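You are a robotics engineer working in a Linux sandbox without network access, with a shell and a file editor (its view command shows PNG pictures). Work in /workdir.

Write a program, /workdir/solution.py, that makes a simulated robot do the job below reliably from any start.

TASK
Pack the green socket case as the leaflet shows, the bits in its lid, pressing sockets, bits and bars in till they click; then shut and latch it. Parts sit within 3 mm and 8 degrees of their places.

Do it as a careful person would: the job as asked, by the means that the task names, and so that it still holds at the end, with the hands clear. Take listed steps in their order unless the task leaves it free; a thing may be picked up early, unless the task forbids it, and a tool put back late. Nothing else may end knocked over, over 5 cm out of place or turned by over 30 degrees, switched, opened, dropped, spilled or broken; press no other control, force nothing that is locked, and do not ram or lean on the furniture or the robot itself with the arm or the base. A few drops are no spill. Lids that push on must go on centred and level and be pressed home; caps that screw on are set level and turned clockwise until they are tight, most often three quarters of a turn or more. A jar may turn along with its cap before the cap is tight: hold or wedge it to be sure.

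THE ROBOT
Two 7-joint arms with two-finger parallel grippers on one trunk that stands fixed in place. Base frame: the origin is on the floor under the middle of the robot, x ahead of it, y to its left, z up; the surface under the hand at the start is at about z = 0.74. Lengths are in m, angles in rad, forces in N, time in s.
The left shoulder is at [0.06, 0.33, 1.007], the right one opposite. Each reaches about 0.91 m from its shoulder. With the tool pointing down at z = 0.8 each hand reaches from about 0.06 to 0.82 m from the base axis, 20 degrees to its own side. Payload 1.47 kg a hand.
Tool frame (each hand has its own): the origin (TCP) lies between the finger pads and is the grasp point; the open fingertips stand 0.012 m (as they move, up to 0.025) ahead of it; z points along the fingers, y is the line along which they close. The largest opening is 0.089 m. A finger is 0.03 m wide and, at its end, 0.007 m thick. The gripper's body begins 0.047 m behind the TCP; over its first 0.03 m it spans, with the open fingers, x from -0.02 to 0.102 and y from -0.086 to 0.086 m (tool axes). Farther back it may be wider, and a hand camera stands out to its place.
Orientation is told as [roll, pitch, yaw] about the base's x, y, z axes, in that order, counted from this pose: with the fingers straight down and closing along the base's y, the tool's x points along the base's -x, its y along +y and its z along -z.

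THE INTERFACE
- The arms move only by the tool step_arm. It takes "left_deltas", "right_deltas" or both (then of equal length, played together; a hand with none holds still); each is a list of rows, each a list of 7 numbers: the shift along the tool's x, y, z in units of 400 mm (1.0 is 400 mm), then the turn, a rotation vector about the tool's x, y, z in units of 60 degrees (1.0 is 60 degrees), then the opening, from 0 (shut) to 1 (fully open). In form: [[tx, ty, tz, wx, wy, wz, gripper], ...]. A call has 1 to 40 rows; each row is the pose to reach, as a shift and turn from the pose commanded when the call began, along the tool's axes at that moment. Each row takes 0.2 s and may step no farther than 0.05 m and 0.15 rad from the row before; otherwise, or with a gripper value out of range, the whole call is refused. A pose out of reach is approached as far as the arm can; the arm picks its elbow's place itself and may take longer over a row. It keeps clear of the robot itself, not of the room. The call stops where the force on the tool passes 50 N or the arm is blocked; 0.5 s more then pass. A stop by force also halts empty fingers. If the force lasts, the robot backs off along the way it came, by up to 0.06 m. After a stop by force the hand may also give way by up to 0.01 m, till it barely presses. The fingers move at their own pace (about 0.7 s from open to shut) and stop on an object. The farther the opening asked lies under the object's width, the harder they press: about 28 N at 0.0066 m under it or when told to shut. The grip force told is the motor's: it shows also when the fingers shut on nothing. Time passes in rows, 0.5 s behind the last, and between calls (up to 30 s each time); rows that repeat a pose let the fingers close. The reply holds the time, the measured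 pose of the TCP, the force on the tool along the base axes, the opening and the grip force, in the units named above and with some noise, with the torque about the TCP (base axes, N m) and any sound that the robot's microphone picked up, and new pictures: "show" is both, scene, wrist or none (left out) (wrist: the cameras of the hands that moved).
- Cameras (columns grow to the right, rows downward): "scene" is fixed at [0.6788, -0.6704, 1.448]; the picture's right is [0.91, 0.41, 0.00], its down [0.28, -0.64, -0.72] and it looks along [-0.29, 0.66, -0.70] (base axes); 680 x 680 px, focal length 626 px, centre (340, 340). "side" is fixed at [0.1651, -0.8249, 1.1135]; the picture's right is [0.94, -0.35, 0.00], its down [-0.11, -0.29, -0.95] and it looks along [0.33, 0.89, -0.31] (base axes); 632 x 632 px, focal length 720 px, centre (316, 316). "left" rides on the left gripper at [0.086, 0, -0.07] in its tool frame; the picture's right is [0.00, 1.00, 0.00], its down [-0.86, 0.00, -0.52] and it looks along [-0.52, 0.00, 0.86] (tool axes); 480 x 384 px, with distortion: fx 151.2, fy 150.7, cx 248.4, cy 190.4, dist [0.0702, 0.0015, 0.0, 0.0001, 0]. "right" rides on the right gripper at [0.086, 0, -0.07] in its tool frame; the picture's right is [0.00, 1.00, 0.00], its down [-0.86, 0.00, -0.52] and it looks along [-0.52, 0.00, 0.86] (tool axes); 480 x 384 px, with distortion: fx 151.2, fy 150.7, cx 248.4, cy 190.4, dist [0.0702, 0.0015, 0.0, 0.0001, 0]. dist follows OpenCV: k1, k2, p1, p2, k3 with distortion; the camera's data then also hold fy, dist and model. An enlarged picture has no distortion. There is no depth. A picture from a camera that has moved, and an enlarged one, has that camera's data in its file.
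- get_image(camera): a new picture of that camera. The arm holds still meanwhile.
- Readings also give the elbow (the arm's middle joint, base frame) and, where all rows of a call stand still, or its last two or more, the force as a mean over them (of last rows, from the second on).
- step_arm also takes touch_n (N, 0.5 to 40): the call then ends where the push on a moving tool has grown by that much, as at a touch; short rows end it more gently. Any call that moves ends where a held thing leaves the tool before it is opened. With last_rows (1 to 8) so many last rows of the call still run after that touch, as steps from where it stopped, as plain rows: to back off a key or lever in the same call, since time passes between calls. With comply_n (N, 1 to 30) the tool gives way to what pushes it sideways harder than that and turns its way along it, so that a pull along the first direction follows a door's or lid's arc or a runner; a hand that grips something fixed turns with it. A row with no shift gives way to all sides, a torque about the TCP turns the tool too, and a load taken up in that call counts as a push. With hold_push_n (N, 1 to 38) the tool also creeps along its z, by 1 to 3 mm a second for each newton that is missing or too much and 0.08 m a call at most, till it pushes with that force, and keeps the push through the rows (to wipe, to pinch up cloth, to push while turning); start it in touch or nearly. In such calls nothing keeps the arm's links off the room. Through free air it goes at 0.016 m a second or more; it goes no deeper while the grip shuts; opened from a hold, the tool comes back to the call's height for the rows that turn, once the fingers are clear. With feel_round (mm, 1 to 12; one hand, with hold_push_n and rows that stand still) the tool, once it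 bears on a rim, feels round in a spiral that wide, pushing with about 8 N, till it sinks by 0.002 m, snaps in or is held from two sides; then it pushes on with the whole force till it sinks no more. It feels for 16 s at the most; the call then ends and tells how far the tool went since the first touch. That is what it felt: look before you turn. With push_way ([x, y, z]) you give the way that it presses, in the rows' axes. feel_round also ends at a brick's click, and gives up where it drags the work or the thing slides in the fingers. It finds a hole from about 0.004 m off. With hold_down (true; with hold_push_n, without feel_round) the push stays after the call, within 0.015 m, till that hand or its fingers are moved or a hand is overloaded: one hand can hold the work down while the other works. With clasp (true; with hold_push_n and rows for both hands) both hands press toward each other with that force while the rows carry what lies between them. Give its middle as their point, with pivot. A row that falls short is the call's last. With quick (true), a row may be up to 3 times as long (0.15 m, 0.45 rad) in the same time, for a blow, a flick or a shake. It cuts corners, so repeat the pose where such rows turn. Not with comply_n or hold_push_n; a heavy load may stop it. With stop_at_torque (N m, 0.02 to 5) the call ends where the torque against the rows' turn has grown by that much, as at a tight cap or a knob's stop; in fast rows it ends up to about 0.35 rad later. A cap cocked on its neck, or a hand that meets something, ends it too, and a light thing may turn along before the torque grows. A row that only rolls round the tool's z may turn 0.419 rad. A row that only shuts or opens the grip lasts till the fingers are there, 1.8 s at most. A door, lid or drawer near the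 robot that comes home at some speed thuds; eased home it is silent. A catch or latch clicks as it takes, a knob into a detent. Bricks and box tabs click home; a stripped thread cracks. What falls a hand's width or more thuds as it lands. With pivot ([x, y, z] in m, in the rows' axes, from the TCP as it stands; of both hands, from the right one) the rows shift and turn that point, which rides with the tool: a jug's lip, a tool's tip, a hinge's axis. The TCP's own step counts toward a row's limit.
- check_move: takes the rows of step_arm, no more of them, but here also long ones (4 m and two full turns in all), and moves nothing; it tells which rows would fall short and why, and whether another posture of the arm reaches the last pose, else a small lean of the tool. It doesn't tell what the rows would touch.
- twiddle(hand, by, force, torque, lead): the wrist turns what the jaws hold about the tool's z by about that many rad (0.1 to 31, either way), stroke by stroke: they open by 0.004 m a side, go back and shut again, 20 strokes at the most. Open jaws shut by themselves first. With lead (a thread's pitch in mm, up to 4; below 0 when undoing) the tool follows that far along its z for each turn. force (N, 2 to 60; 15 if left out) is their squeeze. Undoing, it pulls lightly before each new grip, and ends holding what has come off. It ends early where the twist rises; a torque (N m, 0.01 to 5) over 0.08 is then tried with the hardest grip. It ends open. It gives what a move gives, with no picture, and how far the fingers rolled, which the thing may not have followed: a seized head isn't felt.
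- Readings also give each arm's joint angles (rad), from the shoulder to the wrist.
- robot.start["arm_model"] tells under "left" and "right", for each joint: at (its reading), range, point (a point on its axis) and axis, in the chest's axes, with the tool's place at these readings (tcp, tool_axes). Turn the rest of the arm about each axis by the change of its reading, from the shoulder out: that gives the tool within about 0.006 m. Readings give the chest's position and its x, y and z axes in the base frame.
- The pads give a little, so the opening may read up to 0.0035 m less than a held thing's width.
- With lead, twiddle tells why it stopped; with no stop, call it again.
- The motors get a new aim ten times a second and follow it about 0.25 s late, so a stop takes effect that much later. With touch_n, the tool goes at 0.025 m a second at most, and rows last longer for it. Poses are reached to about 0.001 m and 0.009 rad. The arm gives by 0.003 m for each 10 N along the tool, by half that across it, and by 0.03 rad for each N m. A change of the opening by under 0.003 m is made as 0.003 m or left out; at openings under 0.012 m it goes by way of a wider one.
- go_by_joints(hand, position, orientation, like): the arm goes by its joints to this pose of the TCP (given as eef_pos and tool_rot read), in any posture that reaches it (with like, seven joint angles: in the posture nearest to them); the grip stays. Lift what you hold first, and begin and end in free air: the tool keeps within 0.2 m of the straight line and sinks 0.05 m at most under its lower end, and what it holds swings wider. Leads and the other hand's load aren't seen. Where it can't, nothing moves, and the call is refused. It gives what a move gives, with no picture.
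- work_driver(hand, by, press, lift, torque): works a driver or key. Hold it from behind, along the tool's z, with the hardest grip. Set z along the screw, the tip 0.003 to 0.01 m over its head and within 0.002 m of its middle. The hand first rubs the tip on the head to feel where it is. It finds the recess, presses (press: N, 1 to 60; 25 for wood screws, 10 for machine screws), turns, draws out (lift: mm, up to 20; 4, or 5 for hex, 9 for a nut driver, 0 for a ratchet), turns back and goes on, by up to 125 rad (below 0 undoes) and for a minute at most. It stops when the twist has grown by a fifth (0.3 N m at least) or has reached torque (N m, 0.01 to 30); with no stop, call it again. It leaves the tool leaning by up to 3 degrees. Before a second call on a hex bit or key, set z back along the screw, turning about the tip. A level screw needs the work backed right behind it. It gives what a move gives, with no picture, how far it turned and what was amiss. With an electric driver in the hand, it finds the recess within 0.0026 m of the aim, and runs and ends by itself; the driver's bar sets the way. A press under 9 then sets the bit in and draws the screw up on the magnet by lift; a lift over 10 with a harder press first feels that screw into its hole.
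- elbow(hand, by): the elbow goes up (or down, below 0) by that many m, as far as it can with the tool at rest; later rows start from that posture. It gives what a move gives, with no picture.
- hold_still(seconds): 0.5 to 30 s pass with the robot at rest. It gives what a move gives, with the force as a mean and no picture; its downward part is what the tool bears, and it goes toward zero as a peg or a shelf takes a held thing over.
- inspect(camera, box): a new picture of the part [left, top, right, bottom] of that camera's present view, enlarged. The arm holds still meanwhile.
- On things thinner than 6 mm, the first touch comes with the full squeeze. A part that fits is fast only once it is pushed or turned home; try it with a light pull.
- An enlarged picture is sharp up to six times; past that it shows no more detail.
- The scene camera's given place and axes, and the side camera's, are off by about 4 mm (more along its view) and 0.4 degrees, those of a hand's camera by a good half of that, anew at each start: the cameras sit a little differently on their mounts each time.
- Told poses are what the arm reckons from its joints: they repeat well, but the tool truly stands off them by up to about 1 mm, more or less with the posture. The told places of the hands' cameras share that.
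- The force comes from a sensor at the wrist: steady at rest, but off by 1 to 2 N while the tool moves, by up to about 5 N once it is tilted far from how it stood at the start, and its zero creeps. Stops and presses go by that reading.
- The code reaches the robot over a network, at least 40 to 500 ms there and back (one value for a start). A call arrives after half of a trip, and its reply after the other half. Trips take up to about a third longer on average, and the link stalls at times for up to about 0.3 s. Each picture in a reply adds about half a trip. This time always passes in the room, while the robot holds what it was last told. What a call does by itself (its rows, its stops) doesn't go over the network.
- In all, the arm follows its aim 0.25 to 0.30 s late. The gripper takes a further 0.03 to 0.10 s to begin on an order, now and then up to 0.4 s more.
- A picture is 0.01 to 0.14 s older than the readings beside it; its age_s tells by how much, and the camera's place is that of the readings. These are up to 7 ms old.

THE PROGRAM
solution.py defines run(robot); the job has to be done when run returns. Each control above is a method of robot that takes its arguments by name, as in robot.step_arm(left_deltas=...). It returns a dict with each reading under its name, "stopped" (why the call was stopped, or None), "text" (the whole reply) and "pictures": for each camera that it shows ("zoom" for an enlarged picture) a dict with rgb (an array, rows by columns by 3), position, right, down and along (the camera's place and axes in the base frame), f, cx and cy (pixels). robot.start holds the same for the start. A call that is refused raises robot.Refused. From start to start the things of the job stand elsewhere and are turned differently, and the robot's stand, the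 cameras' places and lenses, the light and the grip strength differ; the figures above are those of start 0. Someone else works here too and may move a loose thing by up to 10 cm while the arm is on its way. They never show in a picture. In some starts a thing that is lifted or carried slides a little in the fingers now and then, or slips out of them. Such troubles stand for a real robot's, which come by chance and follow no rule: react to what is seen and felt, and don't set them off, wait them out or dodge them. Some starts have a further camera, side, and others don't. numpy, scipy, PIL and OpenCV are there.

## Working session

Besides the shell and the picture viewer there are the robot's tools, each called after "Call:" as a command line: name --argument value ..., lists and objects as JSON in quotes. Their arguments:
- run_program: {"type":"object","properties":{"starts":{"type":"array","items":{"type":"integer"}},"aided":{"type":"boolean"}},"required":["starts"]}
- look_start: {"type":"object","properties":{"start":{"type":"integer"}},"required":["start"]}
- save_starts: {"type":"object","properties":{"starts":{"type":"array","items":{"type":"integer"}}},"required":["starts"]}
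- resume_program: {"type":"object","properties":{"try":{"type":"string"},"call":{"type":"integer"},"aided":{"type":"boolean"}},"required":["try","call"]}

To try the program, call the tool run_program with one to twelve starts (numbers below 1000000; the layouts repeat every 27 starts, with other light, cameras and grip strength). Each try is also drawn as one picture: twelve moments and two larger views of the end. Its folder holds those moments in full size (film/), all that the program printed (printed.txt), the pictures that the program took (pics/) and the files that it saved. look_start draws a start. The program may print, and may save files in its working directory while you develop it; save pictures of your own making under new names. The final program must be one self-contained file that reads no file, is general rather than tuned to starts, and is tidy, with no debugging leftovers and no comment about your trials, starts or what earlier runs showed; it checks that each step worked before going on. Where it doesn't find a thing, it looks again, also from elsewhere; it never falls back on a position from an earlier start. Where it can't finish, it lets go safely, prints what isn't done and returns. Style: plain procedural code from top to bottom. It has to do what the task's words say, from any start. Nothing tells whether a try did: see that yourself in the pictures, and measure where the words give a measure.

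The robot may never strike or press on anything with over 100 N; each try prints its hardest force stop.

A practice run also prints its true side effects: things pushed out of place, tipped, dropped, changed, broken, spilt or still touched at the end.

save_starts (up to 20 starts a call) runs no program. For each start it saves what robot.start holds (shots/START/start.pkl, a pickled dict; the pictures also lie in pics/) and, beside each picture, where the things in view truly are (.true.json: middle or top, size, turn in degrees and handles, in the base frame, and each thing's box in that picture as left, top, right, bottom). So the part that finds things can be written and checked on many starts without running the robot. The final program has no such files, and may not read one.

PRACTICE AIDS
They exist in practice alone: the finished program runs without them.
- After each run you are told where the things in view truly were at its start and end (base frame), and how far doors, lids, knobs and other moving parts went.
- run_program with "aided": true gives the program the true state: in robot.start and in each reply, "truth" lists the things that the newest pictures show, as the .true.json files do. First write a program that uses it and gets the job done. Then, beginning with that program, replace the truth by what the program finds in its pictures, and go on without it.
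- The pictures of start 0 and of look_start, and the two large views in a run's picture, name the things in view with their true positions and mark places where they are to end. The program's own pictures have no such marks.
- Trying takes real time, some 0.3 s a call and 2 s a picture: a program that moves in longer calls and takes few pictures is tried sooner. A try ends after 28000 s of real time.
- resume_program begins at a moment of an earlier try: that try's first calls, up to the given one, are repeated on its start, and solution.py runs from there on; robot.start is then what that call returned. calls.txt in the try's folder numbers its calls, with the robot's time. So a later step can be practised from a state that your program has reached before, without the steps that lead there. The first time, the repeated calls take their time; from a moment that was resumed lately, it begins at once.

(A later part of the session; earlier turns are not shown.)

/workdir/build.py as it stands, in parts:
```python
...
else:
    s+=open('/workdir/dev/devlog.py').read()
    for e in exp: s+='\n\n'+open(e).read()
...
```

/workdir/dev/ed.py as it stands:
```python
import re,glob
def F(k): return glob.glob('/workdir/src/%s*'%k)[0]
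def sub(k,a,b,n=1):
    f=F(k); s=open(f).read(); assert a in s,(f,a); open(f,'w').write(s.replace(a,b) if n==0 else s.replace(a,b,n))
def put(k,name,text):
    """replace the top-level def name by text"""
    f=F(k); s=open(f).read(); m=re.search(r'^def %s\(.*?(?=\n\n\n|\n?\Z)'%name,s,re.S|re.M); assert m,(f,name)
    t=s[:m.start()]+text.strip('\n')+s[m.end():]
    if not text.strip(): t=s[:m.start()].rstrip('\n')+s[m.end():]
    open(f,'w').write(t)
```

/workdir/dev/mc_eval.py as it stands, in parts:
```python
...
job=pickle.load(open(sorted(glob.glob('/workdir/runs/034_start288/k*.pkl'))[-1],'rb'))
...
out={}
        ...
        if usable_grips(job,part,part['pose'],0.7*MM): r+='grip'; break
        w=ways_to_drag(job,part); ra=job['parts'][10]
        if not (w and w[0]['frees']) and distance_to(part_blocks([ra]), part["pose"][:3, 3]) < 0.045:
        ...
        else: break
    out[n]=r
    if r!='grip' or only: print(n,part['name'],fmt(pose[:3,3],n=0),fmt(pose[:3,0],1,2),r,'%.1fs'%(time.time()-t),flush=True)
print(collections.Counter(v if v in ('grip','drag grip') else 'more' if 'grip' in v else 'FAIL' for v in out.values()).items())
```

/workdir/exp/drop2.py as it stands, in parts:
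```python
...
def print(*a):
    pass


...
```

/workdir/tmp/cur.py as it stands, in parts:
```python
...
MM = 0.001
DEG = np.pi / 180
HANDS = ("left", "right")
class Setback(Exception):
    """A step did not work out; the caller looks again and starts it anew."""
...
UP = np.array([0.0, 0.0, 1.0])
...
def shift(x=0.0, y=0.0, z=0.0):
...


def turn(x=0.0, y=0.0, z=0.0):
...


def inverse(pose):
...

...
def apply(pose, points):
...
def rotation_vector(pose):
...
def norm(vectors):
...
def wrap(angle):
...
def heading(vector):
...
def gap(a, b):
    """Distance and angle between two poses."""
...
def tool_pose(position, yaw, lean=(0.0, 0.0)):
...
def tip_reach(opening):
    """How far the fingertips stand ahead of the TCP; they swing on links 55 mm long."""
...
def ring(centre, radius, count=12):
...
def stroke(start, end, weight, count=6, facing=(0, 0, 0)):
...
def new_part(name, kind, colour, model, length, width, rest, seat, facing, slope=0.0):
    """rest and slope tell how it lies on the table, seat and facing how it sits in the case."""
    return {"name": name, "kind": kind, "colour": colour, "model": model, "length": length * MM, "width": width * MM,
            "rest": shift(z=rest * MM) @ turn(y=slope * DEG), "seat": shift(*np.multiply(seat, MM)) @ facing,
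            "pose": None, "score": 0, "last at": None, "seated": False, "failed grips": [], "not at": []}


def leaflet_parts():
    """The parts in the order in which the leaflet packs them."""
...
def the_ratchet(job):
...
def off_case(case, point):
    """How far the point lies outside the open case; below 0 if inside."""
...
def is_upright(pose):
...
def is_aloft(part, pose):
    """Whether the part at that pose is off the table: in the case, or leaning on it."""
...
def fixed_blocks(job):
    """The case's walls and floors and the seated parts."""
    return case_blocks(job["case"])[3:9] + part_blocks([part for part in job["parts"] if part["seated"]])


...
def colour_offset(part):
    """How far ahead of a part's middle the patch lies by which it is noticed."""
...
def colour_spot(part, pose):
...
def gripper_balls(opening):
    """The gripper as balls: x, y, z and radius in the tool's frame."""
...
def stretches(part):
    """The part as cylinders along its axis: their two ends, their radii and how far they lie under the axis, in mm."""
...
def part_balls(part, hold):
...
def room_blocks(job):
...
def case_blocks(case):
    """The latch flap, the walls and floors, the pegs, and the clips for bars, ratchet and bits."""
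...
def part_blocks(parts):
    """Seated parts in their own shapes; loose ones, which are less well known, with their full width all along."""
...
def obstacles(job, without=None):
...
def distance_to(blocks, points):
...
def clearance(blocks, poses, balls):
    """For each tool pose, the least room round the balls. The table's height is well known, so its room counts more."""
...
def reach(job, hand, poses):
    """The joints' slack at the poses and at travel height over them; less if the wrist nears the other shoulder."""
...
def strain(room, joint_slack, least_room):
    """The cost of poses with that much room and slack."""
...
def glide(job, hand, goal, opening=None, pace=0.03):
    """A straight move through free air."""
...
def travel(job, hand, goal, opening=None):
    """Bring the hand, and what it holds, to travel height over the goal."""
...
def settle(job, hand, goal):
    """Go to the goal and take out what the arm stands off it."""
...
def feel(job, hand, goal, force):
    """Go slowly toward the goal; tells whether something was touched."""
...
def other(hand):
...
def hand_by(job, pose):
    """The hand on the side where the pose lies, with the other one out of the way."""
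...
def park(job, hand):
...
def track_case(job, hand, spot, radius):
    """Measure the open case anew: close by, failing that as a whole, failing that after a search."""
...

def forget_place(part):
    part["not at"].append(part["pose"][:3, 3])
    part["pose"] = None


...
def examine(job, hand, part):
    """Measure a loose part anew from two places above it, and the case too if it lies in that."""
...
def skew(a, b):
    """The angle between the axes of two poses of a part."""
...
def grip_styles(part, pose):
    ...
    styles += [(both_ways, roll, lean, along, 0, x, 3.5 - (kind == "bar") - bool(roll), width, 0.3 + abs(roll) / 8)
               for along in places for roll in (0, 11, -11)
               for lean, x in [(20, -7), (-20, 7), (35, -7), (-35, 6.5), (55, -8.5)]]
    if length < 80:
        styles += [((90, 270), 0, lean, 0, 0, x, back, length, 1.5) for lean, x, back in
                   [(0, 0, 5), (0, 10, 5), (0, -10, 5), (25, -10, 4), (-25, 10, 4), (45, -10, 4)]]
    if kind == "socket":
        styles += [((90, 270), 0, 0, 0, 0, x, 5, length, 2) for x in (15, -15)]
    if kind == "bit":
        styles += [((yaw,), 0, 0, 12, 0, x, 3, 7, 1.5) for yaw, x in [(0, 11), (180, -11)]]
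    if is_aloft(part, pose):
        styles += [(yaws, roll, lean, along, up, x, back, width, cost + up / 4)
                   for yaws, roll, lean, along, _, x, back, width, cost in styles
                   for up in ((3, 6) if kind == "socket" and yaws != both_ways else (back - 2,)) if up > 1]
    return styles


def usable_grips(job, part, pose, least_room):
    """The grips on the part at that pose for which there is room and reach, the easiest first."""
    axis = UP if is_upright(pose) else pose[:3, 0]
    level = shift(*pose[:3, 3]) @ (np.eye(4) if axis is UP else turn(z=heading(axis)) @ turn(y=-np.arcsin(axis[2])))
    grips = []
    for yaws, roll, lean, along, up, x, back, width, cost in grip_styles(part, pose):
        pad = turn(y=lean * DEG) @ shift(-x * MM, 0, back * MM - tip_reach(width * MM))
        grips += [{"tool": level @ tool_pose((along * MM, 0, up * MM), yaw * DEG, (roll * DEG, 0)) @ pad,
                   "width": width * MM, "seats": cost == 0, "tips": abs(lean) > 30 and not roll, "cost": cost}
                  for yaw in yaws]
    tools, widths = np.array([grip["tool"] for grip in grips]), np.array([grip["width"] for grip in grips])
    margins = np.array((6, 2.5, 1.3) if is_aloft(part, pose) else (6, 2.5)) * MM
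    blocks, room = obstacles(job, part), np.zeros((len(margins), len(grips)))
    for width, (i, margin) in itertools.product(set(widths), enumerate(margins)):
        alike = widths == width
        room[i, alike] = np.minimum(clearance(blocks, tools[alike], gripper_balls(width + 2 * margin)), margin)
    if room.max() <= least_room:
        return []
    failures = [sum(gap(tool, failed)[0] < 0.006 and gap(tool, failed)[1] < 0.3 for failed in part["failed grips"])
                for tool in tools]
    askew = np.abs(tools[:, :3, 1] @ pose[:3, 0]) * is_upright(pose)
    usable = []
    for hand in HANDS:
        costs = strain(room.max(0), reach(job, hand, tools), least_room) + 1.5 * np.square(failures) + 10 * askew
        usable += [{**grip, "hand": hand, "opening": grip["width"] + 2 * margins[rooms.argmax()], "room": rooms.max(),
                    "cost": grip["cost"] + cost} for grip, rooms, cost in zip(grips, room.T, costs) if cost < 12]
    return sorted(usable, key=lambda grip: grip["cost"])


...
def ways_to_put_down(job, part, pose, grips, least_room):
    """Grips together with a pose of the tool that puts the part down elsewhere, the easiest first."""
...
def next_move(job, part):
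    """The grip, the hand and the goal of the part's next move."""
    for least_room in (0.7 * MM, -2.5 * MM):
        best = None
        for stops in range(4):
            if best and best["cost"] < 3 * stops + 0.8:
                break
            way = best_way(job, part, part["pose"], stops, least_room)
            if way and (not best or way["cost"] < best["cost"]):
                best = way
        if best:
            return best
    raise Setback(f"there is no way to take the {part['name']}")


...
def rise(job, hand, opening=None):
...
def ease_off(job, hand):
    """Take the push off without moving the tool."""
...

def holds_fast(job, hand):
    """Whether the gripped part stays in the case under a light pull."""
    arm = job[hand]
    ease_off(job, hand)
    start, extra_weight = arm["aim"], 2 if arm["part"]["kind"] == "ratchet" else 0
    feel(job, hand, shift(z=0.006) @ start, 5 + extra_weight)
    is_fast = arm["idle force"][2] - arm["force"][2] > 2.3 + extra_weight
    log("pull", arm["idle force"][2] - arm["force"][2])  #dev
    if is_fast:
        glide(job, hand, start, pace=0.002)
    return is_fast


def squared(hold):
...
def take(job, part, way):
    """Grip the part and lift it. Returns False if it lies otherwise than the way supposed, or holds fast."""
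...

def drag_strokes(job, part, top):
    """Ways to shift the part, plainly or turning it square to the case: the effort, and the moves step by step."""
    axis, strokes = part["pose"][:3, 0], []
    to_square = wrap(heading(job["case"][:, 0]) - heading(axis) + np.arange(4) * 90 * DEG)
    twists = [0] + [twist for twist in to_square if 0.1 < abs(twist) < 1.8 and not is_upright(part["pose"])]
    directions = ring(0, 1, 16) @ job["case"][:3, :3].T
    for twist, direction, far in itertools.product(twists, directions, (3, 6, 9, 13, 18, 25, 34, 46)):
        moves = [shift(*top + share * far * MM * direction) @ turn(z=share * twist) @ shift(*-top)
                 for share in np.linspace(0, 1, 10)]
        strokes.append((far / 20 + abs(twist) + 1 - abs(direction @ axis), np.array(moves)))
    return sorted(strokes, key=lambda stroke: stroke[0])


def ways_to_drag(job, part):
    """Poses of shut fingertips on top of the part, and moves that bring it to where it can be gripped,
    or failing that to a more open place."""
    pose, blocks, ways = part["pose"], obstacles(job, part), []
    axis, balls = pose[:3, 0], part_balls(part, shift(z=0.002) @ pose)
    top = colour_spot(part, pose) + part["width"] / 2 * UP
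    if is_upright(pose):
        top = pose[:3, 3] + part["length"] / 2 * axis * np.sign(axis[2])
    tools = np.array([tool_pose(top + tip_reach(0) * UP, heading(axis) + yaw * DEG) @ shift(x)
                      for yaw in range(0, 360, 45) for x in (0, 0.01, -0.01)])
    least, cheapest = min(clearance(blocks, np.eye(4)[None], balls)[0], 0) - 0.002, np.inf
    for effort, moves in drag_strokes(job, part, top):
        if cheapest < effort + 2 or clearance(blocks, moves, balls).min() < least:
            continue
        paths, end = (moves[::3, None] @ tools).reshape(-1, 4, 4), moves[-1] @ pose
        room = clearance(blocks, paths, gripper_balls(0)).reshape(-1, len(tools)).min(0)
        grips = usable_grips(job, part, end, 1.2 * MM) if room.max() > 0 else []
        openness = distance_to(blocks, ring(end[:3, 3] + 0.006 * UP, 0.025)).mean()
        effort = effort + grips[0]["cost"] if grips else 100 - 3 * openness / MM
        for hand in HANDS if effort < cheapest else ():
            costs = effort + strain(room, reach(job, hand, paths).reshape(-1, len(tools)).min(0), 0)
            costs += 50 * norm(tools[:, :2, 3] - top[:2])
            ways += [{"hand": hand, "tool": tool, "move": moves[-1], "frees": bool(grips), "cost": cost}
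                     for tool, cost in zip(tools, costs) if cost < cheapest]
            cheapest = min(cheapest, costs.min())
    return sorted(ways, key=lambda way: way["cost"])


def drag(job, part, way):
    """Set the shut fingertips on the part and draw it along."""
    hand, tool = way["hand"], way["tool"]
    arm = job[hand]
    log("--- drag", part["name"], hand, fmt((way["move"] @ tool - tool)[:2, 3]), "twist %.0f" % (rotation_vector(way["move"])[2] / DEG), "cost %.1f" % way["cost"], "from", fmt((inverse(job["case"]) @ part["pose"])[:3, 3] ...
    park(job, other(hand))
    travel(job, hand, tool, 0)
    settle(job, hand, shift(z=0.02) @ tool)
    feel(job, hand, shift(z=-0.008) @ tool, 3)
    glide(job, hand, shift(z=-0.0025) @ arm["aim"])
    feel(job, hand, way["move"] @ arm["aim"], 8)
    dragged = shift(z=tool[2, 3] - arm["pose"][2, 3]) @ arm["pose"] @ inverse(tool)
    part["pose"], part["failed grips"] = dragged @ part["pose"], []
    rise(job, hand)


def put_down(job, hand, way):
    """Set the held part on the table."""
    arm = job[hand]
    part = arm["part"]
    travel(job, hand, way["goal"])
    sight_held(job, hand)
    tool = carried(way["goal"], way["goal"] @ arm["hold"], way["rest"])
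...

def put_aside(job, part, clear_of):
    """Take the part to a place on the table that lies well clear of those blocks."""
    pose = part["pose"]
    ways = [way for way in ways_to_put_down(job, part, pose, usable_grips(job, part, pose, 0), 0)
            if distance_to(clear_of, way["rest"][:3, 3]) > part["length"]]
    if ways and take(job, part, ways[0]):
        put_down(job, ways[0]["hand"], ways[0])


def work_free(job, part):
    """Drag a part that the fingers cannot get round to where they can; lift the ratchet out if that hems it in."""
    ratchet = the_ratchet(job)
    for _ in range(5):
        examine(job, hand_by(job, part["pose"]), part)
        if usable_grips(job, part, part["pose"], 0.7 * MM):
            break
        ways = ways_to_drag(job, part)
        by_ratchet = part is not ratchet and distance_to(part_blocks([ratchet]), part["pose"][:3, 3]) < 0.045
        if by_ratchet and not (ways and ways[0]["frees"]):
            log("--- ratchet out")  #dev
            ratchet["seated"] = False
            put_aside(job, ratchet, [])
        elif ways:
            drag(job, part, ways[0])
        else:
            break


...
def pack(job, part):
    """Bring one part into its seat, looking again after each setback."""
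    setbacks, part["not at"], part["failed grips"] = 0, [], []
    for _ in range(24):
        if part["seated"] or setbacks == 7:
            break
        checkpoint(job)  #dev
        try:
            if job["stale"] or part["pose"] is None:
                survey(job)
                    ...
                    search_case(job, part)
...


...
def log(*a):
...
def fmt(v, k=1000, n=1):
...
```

View /workdir/tmp/s1.png

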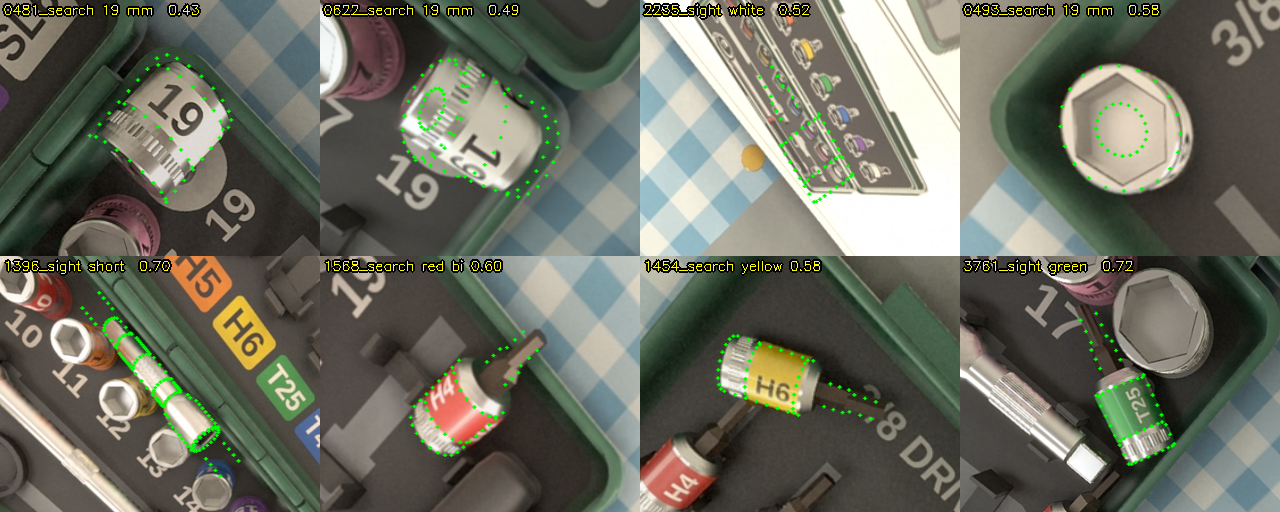

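```bash
cd /workdir
cat > tmp/e8.py <<'EOF'
import sys; sys.path.insert(0,'/workdir/dev')
from ed import *
put('70','holds_fast','''def holds_fast(job, hand):
    """Lift the gripped part by stages; if the hand comes to bear the case as well, set it back and say so."""
    arm = job[hand]
    ease_off(job, hand)
    start, heaviest = arm["aim"], 4.8 if arm["part"]["kind"] == "ratchet" else 2.8
    for height in (0.005, 0.012, 0.03):
        glide(job, hand, shift(z=height) @ start, pace=0.003)
        log("pull", arm["idle force"][2] - arm["force"][2])  #dev
        if arm["idle force"][2] - arm["force"][2] > heaviest:
            glide(job, hand, start, pace=0.002)
            return True
    return False
''')
sub('60','''    if room.max() <= least_room:
''','''    in_closing = np.minimum.accumulate(room[::-1])[::-1]
    room = np.where(in_closing < 0, in_closing, room)
    if room.max() <= least_room:
''')
sub('60','''    raise Setback(f"there is no way to take the {part['name']}")''','''    forget_place(part)
    raise Setback(f"there is no way to take the {part['name']}")''')
sub('45','''    return case_blocks(job["case"])[3:9] + part_blocks([part for part in job["parts"] if part["seated"]])''',
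'''    seated = [part for part in job["parts"] if part["seated"]]
    return room_blocks(job) + case_blocks(job["case"])[3:9] + part_blocks(seated)''')
sub('60','''    if is_aloft(part, pose):
        styles += [(yaws, roll, lean, along, up, x, back, width, cost + up / 4)
                   for yaws, roll, lean, along, _, x, back, width, cost in styles
                   for up in ((3, 6) if kind == "socket" and yaws != both_ways else (back - 2,)) if up > 1]
    return styles''','''    if not is_aloft(part, pose):
        return styles
    if kind == "bar":
        styles += [(both_ways, 0, lean, along, 0, x, back, across, 2)
                   for along, across in [(9 - length / 2, 17), (length / 2 - 15, 11)]
                   for lean, x, back in [(0, 0, 4), (20, -7, 2.5), (-20, 7, 2.5)]]
    by_the_rims = (3, 6, width / 2) if kind == "socket" else None
    return styles + [(yaws, roll, lean, along, up, x, back, across, cost + up / 4)
                     for yaws, roll, lean, along, _, x, back, across, cost in styles
                     for up in (yaws != both_ways and by_the_rims or (back - 2,)) if up > 1]''')
sub('70','''def drag_strokes(job, part, top):''','''def fingertip_holds(part):
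    """Ways to set the fingertips on the part, astride it or behind an end of it: the opening, the tool's poses,
    and the direction along the part in which they can push it, or 0 where they bear down on it."""
    pose, middle, all_round = part["pose"], colour_offset(part), range(0, 360, 45)
    firsts, lasts, radii, _ = stretches(part).T * MM
    radius, along_pad = radii[np.searchsorted(lasts, middle)], [(0, 0), (0.01, 0), (-0.01, 0)]
    holds = [(0, 0, middle, radius, all_round, along_pad), (1.5 * radius, 0, middle, 0.66 * radius, (0, 180), along_pad)]
    for end, way in [(firsts[0], 1), (lasts[0], -1)]:
        holds += [(0, way, end - 0.0085 * way, radii[0] - 0.004, (90, 270), along_pad),
                  (0, way, end - 0.018 * way, radii[0] - 0.004, (0, 180), [(0, 0), (0, 0.005), (0, -0.005)])]
    if is_upright(pose):
        holds = [(0, 0, np.sign(pose[2, 0]) * part["length"] / 2, 0, all_round, along_pad)]
    return [(opening, np.array([tool_pose(apply(pose, (x, 0, 0)) + (up + tip_reach(opening)) * UP,
                                          heading(pose[:, 0]) + yaw * DEG) @ shift(*aside)
                                for yaw in yaws for aside in offsets]), way)
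            for opening, way, x, up, yaws, offsets in holds]


def drag_strokes(job, part, top):''')
put('70','drag_strokes','''def drag_strokes(job, part):
    """Ways to shift the part, plainly or turning it square to the case: the effort, and the moves step by step."""
    pose, strokes = part["pose"], []
    middle = colour_spot(part, pose)
    to_square = wrap(heading(job["case"][:, 0]) - heading(pose[:, 0]) + np.arange(4) * 90 * DEG)
    twists = [0] + [twist for twist in to_square if 0.1 < abs(twist) < 1.8 and not is_upright(pose)]
    directions = ring(0, 1, 16) @ job["case"][:3, :3].T
    for twist, direction, far in itertools.product(twists, directions, (3, 6, 9, 13, 18, 25, 34, 46)):
        moves = [shift(*middle + share * far * MM * direction) @ turn(z=share * twist) @ shift(*-middle)
                 for share in np.linspace(0, 1, 10)]
        strokes.append((far / 20 + abs(twist), np.array(moves)))
    return sorted(strokes, key=lambda stroke: stroke[0])


def doubt_of_drag(part, end, opening, pushes):
    """How unlikely that hold is to bring the part to that pose. Shut fingertips on top of a lying part can roll and
    turn it but slip along it, a push only works along it, and what has been tried has not worked."""
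    pose = part["pose"]
    way = colour_spot(part, end) - colour_spot(part, pose)
    along = way @ pose[:3, 0] * (not is_upright(pose))
    if pushes and (pushes * along < max(0.85 * norm(way), 0.005) or skew(pose, end) > 0.5):
        return np.inf
    tried = sum(hold == (opening, pushes) and gap(end, aim)[0] < 0.008 and skew(end, aim) < 0.3
                for hold, aim in part["drags"])
    return 3 * tried ** 2 + (0 if pushes else abs(along) / 0.02 if opening else 1 + abs(along) / 0.002)
''')
put('70','ways_to_drag','''def way_to_drag(job, part):
    """The best way to move the part with the fingertips to where it can be gripped, or else to a more open place."""
    blocks, balls = obstacles(job, part), part_balls(part, shift(z=0.002) @ part["pose"])
    least, holds = min(clearance(blocks, np.eye(4)[None], balls)[0], 0) - 0.002, fingertip_holds(part)
    best = {"cost": np.inf, "frees": False}
    for effort, moves in drag_strokes(job, part):
        if best["cost"] < effort + 2 or clearance(blocks, moves, balls).min() < least:
            continue
        end = moves[-1] @ part["pose"]
        grips = usable_grips(job, part, end, 1.2 * MM)
        openness = distance_to(blocks, ring(end[:3, 3] + 0.006 * UP, 0.025)).mean()
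        effort = effort + grips[0]["cost"] if grips else 40 - 3 * min(openness / MM, 10)
        for (opening, tools, pushes), hand in itertools.product(holds, HANDS):
            cost = effort + doubt_of_drag(part, end, opening, pushes)
            if cost < best["cost"]:
                paths = (moves[::3, None] @ tools).reshape(-1, 4, 4)
                costs = strain(clearance(blocks, paths, gripper_balls(opening)), reach(job, hand, paths), 0)
                costs = cost + costs.reshape(-1, len(tools)).max(0) + 0.5 * (np.arange(len(tools)) % 3 > 0)
                if costs.min() < best["cost"]:
                    best = {"cost": costs.min(), "frees": bool(grips), "hand": hand, "tool": tools[costs.argmin()],
                            "opening": opening, "pushes": pushes, "move": moves[-1]}
    return best
''')
put('70','drag','''def drag(job, part, way):
    """Set the fingertips on or behind the part and move it along."""
    hand, tool = way["hand"], way["tool"]
    arm = job[hand]
    log("--- drag", part["name"], hand, fmt((way["move"] @ tool - tool)[:2, 3]), "twist %.0f" % (rotation_vector(way["move"])[2] / DEG), "cost %.1f hold %.0f/%d" % (way["cost"], way["opening"] / MM, way["pushes"]), "from", fmt((inverse(job["case"]) @ part["pose"])[:3, 3]), fmt((inverse(job["case"]) @ part["pose"])[:3, 0], 1, 2))  #dev
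    part["drags"].append(((way["opening"], way["pushes"]), way["move"] @ part["pose"]))
    park(job, other(hand))
    travel(job, hand, tool, way["opening"])
    settle(job, hand, shift(z=0.02) @ tool)
    if way["pushes"]:
        feel(job, hand, tool, 3)
    else:
        feel(job, hand, shift(z=-0.008) @ tool, 3)
        glide(job, hand, shift(z=-0.003) @ arm["aim"])
    feel(job, hand, way["move"] @ arm["aim"], 20)
    dragged = shift(z=tool[2, 3] - arm["pose"][2, 3]) @ arm["pose"] @ inverse(tool)
    part["pose"], part["failed grips"] = dragged @ part["pose"], []
    ease_off(job, hand)
    rise(job, hand)
    if off_case(job["case"], part["pose"][:3, 3]) < 0:
        track_case(job, hand, apply(inverse(job["case"]), part["pose"][:3, 3]) * (1, 0.6, 0), 0.1)
''')
put('70','work_free','''def work_free(job, part):
    """Drag a part that the fingers cannot get round to where they can; lift the ratchet out if that hems it in."""
    ratchet = the_ratchet(job)
    for _ in range(5):
        examine(job, hand_by(job, part["pose"]), part)
        if usable_grips(job, part, part["pose"], 0.7 * MM) or len(part["drags"]) == 15:
            break
        way = way_to_drag(job, part)
        by_ratchet = part is not ratchet and distance_to(part_blocks([ratchet]), part["pose"][:3, 3]) < 0.035
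        if by_ratchet and (len(part["drags"]) > 1 or not way["frees"]) and len(ratchet["failed grips"]) < 3:
            log("--- ratchet out")  #dev
            ratchet["seated"] = False
            if put_aside(job, ratchet, []):
                continue
        if np.isinf(way["cost"]):
            break
        drag(job, part, way)
''')
put('70','put_aside','''def put_aside(job, part, clear_of):
    """Try to take the part to a place on the table well clear of those blocks. Returns False if there is no way."""
    pose = part["pose"]
    ways = [way for way in ways_to_put_down(job, part, pose, usable_grips(job, part, pose, 0), 0)
            if distance_to(clear_of, way["rest"][:3, 3]) > part["length"]]
    if ways and take(job, part, ways[0]):
        put_down(job, ways[0]["hand"], ways[0])
    return bool(ways)
''')
sub('40','"failed grips": [], "not at": []}','"failed grips": [], "drags": [], "not at": []}')
sub('90','''    setbacks, part["not at"], part["failed grips"] = 0, [], []''','''    setbacks, part["not at"], part["failed grips"], part["drags"] = 0, [], [], []''')
s=open('/workdir/dev/mc_eval.py').read()
a=s.index("        w=ways_to_drag"); b=s.index("    out[n]=r")
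s=s[:a]+'''        w=way_to_drag(job,part); ra=job['parts'][10]
        if not w['frees'] and distance_to(part_blocks([ra]), part["pose"][:3, 3]) < 0.035:
            ra['seated']=False; g=usable_grips(job,ra,ra['pose'],0)
            if g: ra['pose']=None; r+='R '; continue
        if np.isinf(w['cost']): break
        part['pose']=w['move']@part['pose']; q=inverse(job['case'])@part['pose']; r+='%s%s%.0f/c%.0f '%('push' if w['pushes'] else 'strad' if w['opening'] else 'top',fmt(q[:2,3],n=0),heading(q[:,0])/DEG,w['cost'])
'''+s[b:]
s=s.replace("v if v in ('grip','drag grip') else 'more' if 'grip' in v else 'FAIL'","'FAIL' if 'grip' not in v else v[:3]")
s=s.replace("only=[","data+=[(7,shift(.057,-.114,.022)@turn(z=-1.5)),(14,shift(.023,-.106,.0136)@turn(z=65*DEG)),(11,shift(-.024,-.119,.0136)@turn(z=-6*DEG)),(11,shift(-.037,-.117,.0136)@turn(z=-175*DEG)),(12,shift(.016,.069,.0136)@turn(z=-113*DEG)),(11,shift(-.020,.033,.0136)@turn(z=-70*DEG)),(9,shift(.021,.036,.0124)@turn(z=93*DEG)@turn(y=.06)),(13,shift(-.031,.110,.0136)@turn(z=-37*DEG))]\nonly=[")
s=s.replace("fmt(pose[:3,0],1,2),r","'h%.0f s%.1f'%(heading(pose[:,0])/DEG,pose[2,0]),r")
open('/workdir/dev/mc_eval.py','w').write(s)
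EOF
python3 tmp/e8.py; python3 build.py out=tmp/cur.py; (OMP_NUM_THREADS=1 timeout 500 python3 dev/mc_eval.py cur 0 200 201 202 203 204 205 206 207 208 & OMP_NUM_THREADS=1 timeout 500 python3 dev/mc_eval.py cur 0 63 143 147 96 76 86 154 157 178 0 30 46 > tmp/e1.txt; wait; cat tmp/e1.txt)
```

```text
2501 lines
200 yellow bit (-22 -123 13) h-5 s-0.0 R push(-16 -123)-5/c28 push(-10 -126)-5/c23 push(-1 -126)-5/c24 push(5 -126)-5/c24  7.5s
201 19 mm socket (57 -114 22) h-86 s0.0 grip 0.1s
202 green bit (23 -106 14) h65 s0.0 top(20 -59)90/c32 grip 3.6s
203 red bit (-24 -119 14) h-6 s0.0 R top(-21 -119)0/c8 grip 4.8s
204 red bit (-37 -117 14) h-175 s0.0 R top(-37 -123)-175/c26 top(-50 -110)-175/c15 grip 4.1s
205 orange bit (16 69 14) h-113 s0.0 top(22 67)-90/c6 grip 6.1s
206 red bit (-20 33 14) h-70 s0.0 top(-25 27)-90/c8 grip 3.0s
207 short bar (21 36 12) h93 s-0.1 push(18 44)93/c7 grip 1.9s
208 yellow bit (-31 110 14) h-37 s0.0 R top(-39 106)-0/c28 strad(-36 104)-0/c26 strad(-38 102)-0/c24 strad(-41 106)-90/c6  6.2s
dict_items([('FAIL', 2), ('gri', 1), ('top', 3), ('R t', 2), ('pus', 1)])
0 13 mm socket (113 -60 14) h57 s0.0 grip 0.1s
30 19 mm socket (206 111 17) h-23 s0.0 top(196 88)-23/c3 grip 7.0s
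46 short bar (111 91 11) h-74 s-0.1 strad(111 88)-90/c5 grip 1.9s
63 short bar (63 50 25) h92 s-0.4 grip 0.0s
76 red bit (101 -87 13) h-112 s-0.0 top(102 -86)-90/c6 grip 6.8s
86 red bit (-20 13 13) h78 s-0.0 top(-25 13)90/c6 grip 3.7s
96 red bit (101 -19 12) h117 s-0.0 top(107 -17)90/c5 grip 7.7s
143 green bit (24 -103 13) h68 s-0.0 top(22 -102)68/c39 top(16 -100)90/c37 top(16 -54)90/c32 grip 8.9s
147 green bit (22 104 13) h-107 s-0.0 top(13 104)-107/c35 top(16 69)-90/c26 grip 7.8s
154 green bit (0 -36 16) h-173 s0.1 top(1 -38)-180/c19 top(1 -35)-180/c19 top(1 -38)-180/c18 top(1 -35)-180/c19 top(1 -38)-180/c18  7.1s
157 green bit (35 94 17) h4 s0.2 top(14 70)90/c17 grip 1.2s
178 white bit (103 101 12) h-71 s-0.0 top(106 102)-90/c6 grip 5.0s
dict_items([('gri', 2), ('top', 8), ('str', 1), ('FAIL', 1)])
```

```bash
cd /workdir && cat > tmp/e9.py <<'EOF'
import sys; sys.path.insert(0,'/workdir/dev')
from ed import *
put('70','fingertip_holds','''def fingertip_holds(part):
    """Ways to set the fingertips on the part, astride it or with a corner behind an end of it: the opening, the tool's
    poses, and the direction along the part in which they can push it, or 0 where they bear down on it."""
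    def tools(along, up, opening, yaws, lean, offsets):
        point = apply(pose, (along, 0, 0)) + up * UP
        return np.array([tool_pose(point, heading(pose[:, 0]) + yaw * DEG, (0, lean * DEG))
                         @ shift(x * MM, y * MM, -tip_reach(opening)) for yaw in yaws for x, y in offsets])

    pose, middle, all_round, on_edge = part["pose"], colour_offset(part), range(0, 360, 45), [(0, 0), (10, 0), (-10, 0)]
    if is_upright(pose):
        return [(0, tools(np.sign(pose[2, 0]) * part["length"] / 2, 0, 0, all_round, 0, on_edge), 0)]
    firsts, lasts, radii, _ = stretches(part).T * MM
    radius = radii[np.searchsorted(lasts, middle)]
    return [(0, tools(middle, radius, 0, all_round, 0, on_edge), 0),
            (1.5 * radius, tools(middle, 0.66 * radius, 1.5 * radius, (0, 180), 0, on_edge), 0),
            *[(0, tools(end - 0.009 * way, radii[0] - 0.006, 0, range(0, 360, 90), 35, [(15, 0), (15, 4), (15, -4)]), way)
              for end, way in [(firsts[0], 1), (lasts[0], -1)]]]
''')
sub('70','''        openness = distance_to(blocks, ring(end[:3, 3] + 0.006 * UP, 0.025)).mean()
        effort = effort + grips[0]["cost"] if grips else 40 - 3 * min(openness / MM, 10)
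''','''        openness = min(distance_to(blocks, colour_spot(part, end) + 0.012 * UP), 0.02)
        newness = min(0.015, gap(end, part["pose"])[0], *[gap(end, aim)[0] for _, aim in part["drags"]])
        effort += grips[0]["cost"] if grips else 55 - (openness + newness) / MM
''')
sub('70','or else to a more open place."""','or else to a new, open place."""')
EOF
python3 tmp/e9.py; python3 build.py out=tmp/cur.py; cat > tmp/t.py <<'EOF'
import sys; sys.path.insert(0,'/workdir/tmp')
from cur import *
p=leaflet_parts()[12]; p['pose']=np.eye(4)
for o,T,w in fingertip_holds(p):
    for t in T[::3][:4]:
        P=apply(t,gripper_balls(o)[:26,:3])/MM; print(round(o*1000),w,np.round(P[P[:,2].argmin()]))
EOF
python3 tmp/t.py | tail -10
```

```text
2503 lines
13 0 [4. 6. 6.]
13 0 [-20.  -6.   6.]
0 1 [-36.   0.   4.]
0 1 [-34.  -2.   4.]
0 1 [-32.  -0.   4.]
0 1 [-34.   2.   4.]
0 -1 [10.  0.  4.]
0 -1 [12. -2.  4.]
0 -1 [14. -0.  4.]
0 -1 [12.  2.  4.]
```

```bash
cd /workdir && (OMP_NUM_THREADS=1 timeout 500 python3 dev/mc_eval.py cur 0 200 202 203 204 205 206 207 208 & OMP_NUM_THREADS=1 timeout 500 python3 dev/mc_eval.py cur 0 143 147 141 157 146 148 190 > tmp/e1.txt; wait; cat tmp/e1.txt); sed -n 1,60p dev/vis.py | grep -n "def \|import"; sed -n '/^def fit(/,$p' src/35_fit.py; sed -n '/^def agreement/,/^def /p' src/35_fit.py
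```

```text
200 yellow bit (-22 -123 13) h-5 s-0.0 R top(-31 -114)-5/c35 push(-44 -114)-5/c27 strad(-31 -114)-5/c30 push(-44 -114)-5/c27  8.0s
202 green bit (23 -106 14) h65 s0.0 top(20 -59)90/c32 grip 3.6s
203 red bit (-24 -119 14) h-6 s0.0 R top(-21 -119)0/c8 grip 4.3s
204 red bit (-37 -117 14) h-175 s0.0 R top(-45 -114)-175/c35 push(-36 -114)-175/c31 strad(-49 -114)-175/c29 top(-50 -111)-175/c5  6.5s
205 orange bit (16 69 14) h-113 s0.0 top(22 67)-90/c6 grip 6.1s
206 red bit (-20 33 14) h-70 s0.0 top(-25 27)-90/c8 grip 3.2s
207 short bar (21 36 12) h93 s-0.1 push(18 44)93/c7 grip 1.9s
208 yellow bit (-31 110 14) h-37 s0.0 R strad(-42 115)-0/c33 strad(-33 106)-0/c32 push(-45 111)-0/c27 strad(-41 108)-90/c9  6.2s
dict_items([('FAIL', 3), ('top', 3), ('R t', 1), ('pus', 1)])
141 green bit (-36 -119 13) h-172 s-0.0 R top(-48 -113)180/c34 top(-49 -110)180/c6 grip 6.5s
143 green bit (24 -103 13) h68 s-0.0 top(24 -85)68/c38 push(22 -60)90/c7 grip 6.8s
146 green bit (17 69 13) h-115 s-0.0 top(23 68)-90/c6 grip 6.3s
147 green bit (22 104 13) h-107 s-0.0 top(22 91)-107/c35 top(15 67)-90/c19 grip 8.5s
148 green bit (20 -12 13) h114 s-0.0 push(23 -29)90/c9 grip 4.7s
157 green bit (35 94 17) h4 s0.2 top(14 70)90/c17 grip 1.3s
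190 white bit (23 93 13) h77 s-0.0 push(23 68)90/c7 grip 5.2s
dict_items([('R t', 1), ('top', 4), ('pus', 2)])
1:import sys,subprocess; sys.path.insert(0,'/workdir/dev')
2:from util import *
4:from sol import *
5:import sol
8:def survey_data(s,run='014'):
20:def true_pose(t):
26:def true_model(n):
32:def overlay(v,items,size=480,pad=15,lines=False,text='',hidden=(),crop=True):
48:def old_view(f,cal):
51:def state(f):
52:    import pickle
56:def views_in(f):
60:def true_case(s):
def fit(views, model, guesses, spread, axes=np.eye(4), hidden=(), rounds=12, share=0.0):
    """The pose near one of the guesses that matches the views best, and its agreement.

    spread tells how far it may lie from a guess: three shifts in mm and three turns in degrees along the axes.
    hidden lists solids that stand before the thing; share is how much of it has to show for a full score."""
    random = np.random.default_rng(0)
    clears = [clear_pixels(view, hidden) for view in views]
    guesses = np.reshape(guesses, (-1, 4, 4))
    scale = np.array(spread) * np.repeat([MM, DEG], 3)
    offsets = np.zeros((len(guesses), 6))
    extent = max(scale[:3].max(), MM)
    for step in np.geomspace(1, 0.12 * MM / extent, rounds):
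        tries = random.normal(size=(len(guesses), 48 if len(guesses) > 4 else 160, 6)) * step * (scale > 0)
        tries *= random.uniform(size=(*tries.shape[:2], 1)) * 1.2 + 0.2
        tries[:, 0] = 0
        tries += offsets[:, None]
        changes = (tries * scale).reshape(-1, 2, 3) @ axes[:3, :3].T
        poses = np.repeat(guesses, tries.shape[1], axis=0)
        poses[:, :3, 3] += changes[:, 0]
        poses[:, :3, :3] = Rotation.from_rotvec(changes[:, 1]).as_matrix() @ poses[:, :3, :3]
        poses = poses.reshape(len(guesses), -1, 4, 4)
        scores = np.vstack([agreement(views, clears, model, poses[i:i + 8], 0.25 * MM + 0.4 * step * extent, share)
                            for i in range(0, len(poses), 8)])
        scores -= 0.002 * norm(tries) ** 2
        best = scores.argmax(1)
        kept = np.argsort(-scores.max(1))[:max(2, int(0.7 * len(guesses)))]
        guesses, offsets = guesses[kept], tries[kept, best[kept]]
    return poses[kept[0], best[kept[0]]], scores.max()
def agreement(views, clears, model, poses, tolerance, share):
    """How well the poses, in groups that lie near their first, match the views: about 0 to 1."""
    aspects = [aspect(view, clear, model, poses[:, 0]) for view, clear in zip(views, clears)]
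    facing, times_shown = np.sum([each[1:3] for each in aspects], axis=0)
    total, wanted = 0.0, np.maximum(model[:, 11], 0)
    for view, clear, (points, _, shown, bins) in zip(views, clears, aspects):
        pixels, depth = project(view, points[:, None] @ poses[..., :3, :3].swapaxes(2, 3) + poses[..., None, :3, 3])
        index = pixel_index(view, pixels)
        weights = (shown * model[:, 11] / np.maximum(times_shown, 1))[:, None]
        for number in np.unique(model[:, 10]).astype(int):
            chosen = model[:, 10] == number
            values = layer(view, LAYERS[number]).ravel()
            if number == 0:
                distance = values[index[..., chosen] + clear.size * bins[:, None, chosen]] / np.float32(4)
                match = 1 / (1 + (distance / (0.7 + tolerance * view["f"] / depth[:, :1, chosen])) ** 2)
            else:
                match = values[index[..., chosen]] / np.float32(255)
            total = total + (match * weights[..., chosen]).sum(-1)
    possible = (times_shown > 0) @ wanted + 0.03 * np.abs(model[:, 11]).sum() / len(views)
    return total / np.maximum(possible, share * (facing > 0) @ wanted)[:, None]


def fit(views, model, guesses, spread, axes=np.eye(4), hidden=(), rounds=12, share=0.0):
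```

```bash
cd /workdir && cat > tmp/t.py <<'EOF'
import sys; sys.path.insert(0,'/workdir/tmp')
from cur import *
b=gripper_balls(0.007)[:26:2,:3]
for lean,x,back in [(45,-11.5,3.5),(-35,10.5,3.5),(35,-10.5,3.5)]:
  for yaw in (0,180):
    pad = turn(y=lean * DEG) @ shift(-x * MM, 0, back * MM - tip_reach(7 * MM))
    t=tool_pose((20*MM,0,0),yaw*DEG)@pad
    p=apply(t,b)/MM
    print(lean,yaw,[tuple(np.round(q[[0,2]]).astype(int).tolist()) for q in p[[6,5,0,2,4,9,10]]])
EOF
python3 tmp/t.py; cat > tmp/e10.py <<'EOF'
import sys; sys.path.insert(0,'/workdir/dev')
from ed import *
sub('60','''    by_the_rims =''','''    if kind == "bit":
        styles += [(both_ways, roll, lean, 20, 0, x, 3.5, 6, 2)
                   for roll in (0, 11, -11) for lean, x in [(45, -11.5), (-35, 10.5)]]
    by_the_rims =''')
sub('70','np.arange(4) * 90 * DEG)','np.arange(8) * 45 * DEG)')
sub('70','plainly or turning it square to the case:','plainly or with a turn:')
EOF
python3 tmp/e10.py; python3 build.py out=tmp/cur.py;  (OMP_NUM_THREADS=1 timeout 500 python3 dev/mc_eval.py cur 0 200 202 203 204 205 206 208 & OMP_NUM_THREADS=1 timeout 500 python3 dev/mc_eval.py cur 0 143 147 141 157 146 148 190 > tmp/e1.txt; wait; cat tmp/e1.txt)
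```

```text
45 0 [(28, 2), (23, -4), (18, -3), (9, 6), (1, 14), (0, 19), (6, 25)]
45 180 [(12, 2), (17, -4), (22, -3), (31, 6), (39, 14), (40, 19), (34, 25)]
-35 0 [(37, 21), (42, 15), (40, 10), (31, 3), (21, -4), (16, -4), (11, 3)]
-35 180 [(3, 21), (-2, 15), (0, 10), (9, 3), (19, -4), (24, -4), (29, 3)]
35 0 [(29, 3), (24, -4), (19, -4), (9, 3), (0, 10), (-2, 15), (3, 21)]
35 180 [(11, 3), (16, -4), (21, -4), (31, 3), (40, 10), (42, 15), (37, 21)]
2506 lines
200 yellow bit (-22 -123 13) h-5 s-0.0 R top(-19 -116)-45/c11 grip 4.3s
202 green bit (23 -106 14) h65 s0.0 top(20 -59)90/c32 grip 5.2s
203 red bit (-24 -119 14) h-6 s0.0 R top(-21 -119)0/c8 grip 5.4s
204 red bit (-37 -117 14) h-175 s0.0 R top(-45 -114)-175/c35 push(-36 -114)-175/c31 strad(-49 -114)-175/c29 top(-50 -111)-175/c5  9.1s
205 orange bit (16 69 14) h-113 s0.0 push(25 78)-113/c6 grip 8.6s
206 red bit (-20 33 14) h-70 s0.0 top(-25 27)-90/c8 grip 3.9s
208 yellow bit (-31 110 14) h-37 s0.0 R strad(-42 115)-0/c33 top(-42 109)-0/c7 grip 5.5s
dict_items([('R t', 2), ('top', 2), ('FAIL', 1), ('pus', 1), ('R s', 1)])
141 green bit (-36 -119 13) h-172 s-0.0 R top(-48 -113)180/c34 top(-49 -110)180/c6 grip 8.0s
143 green bit (24 -103 13) h68 s-0.0 top(24 -85)68/c38 push(22 -60)90/c7 grip 8.5s
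146 green bit (17 69 13) h-115 s-0.0 top(23 68)-90/c6 grip 8.5s
147 green bit (22 104 13) h-107 s-0.0 grip 0.1s
148 green bit (20 -12 13) h114 s-0.0 top(22 -14)90/c8 grip 6.6s
157 green bit (35 94 17) h4 s0.2 top(14 70)90/c17 grip 1.8s
190 white bit (23 93 13) h77 s-0.0 push(23 68)90/c7 grip 6.8s
dict_items([('R t', 1), ('top', 4), ('gri', 1), ('pus', 1)])
```

```bash
cd /workdir && ls && wc -l src/*.py && timeout 120 python3 dev/check.py 2>&1 | tail -30
```

```text
build.py
dev
exp
log.txt
pics
runs
shots
solution.py
src
src_030
src_032
src_033
src_034
start0
tmp
    92 src/10_geometry.py
   131 src/20_arm.py
   136 src/30_pictures.py
   120 src/35_fit.py
   210 src/40_things.py
   285 src/45_finding.py
   265 src/50_clear.py
   234 src/55_looking.py
   196 src/60_planning.py
   269 src/70_handling.py
   190 src/75_seating.py
   213 src/80_closing.py
   107 src/90_main.py
  2448 total
checked
```

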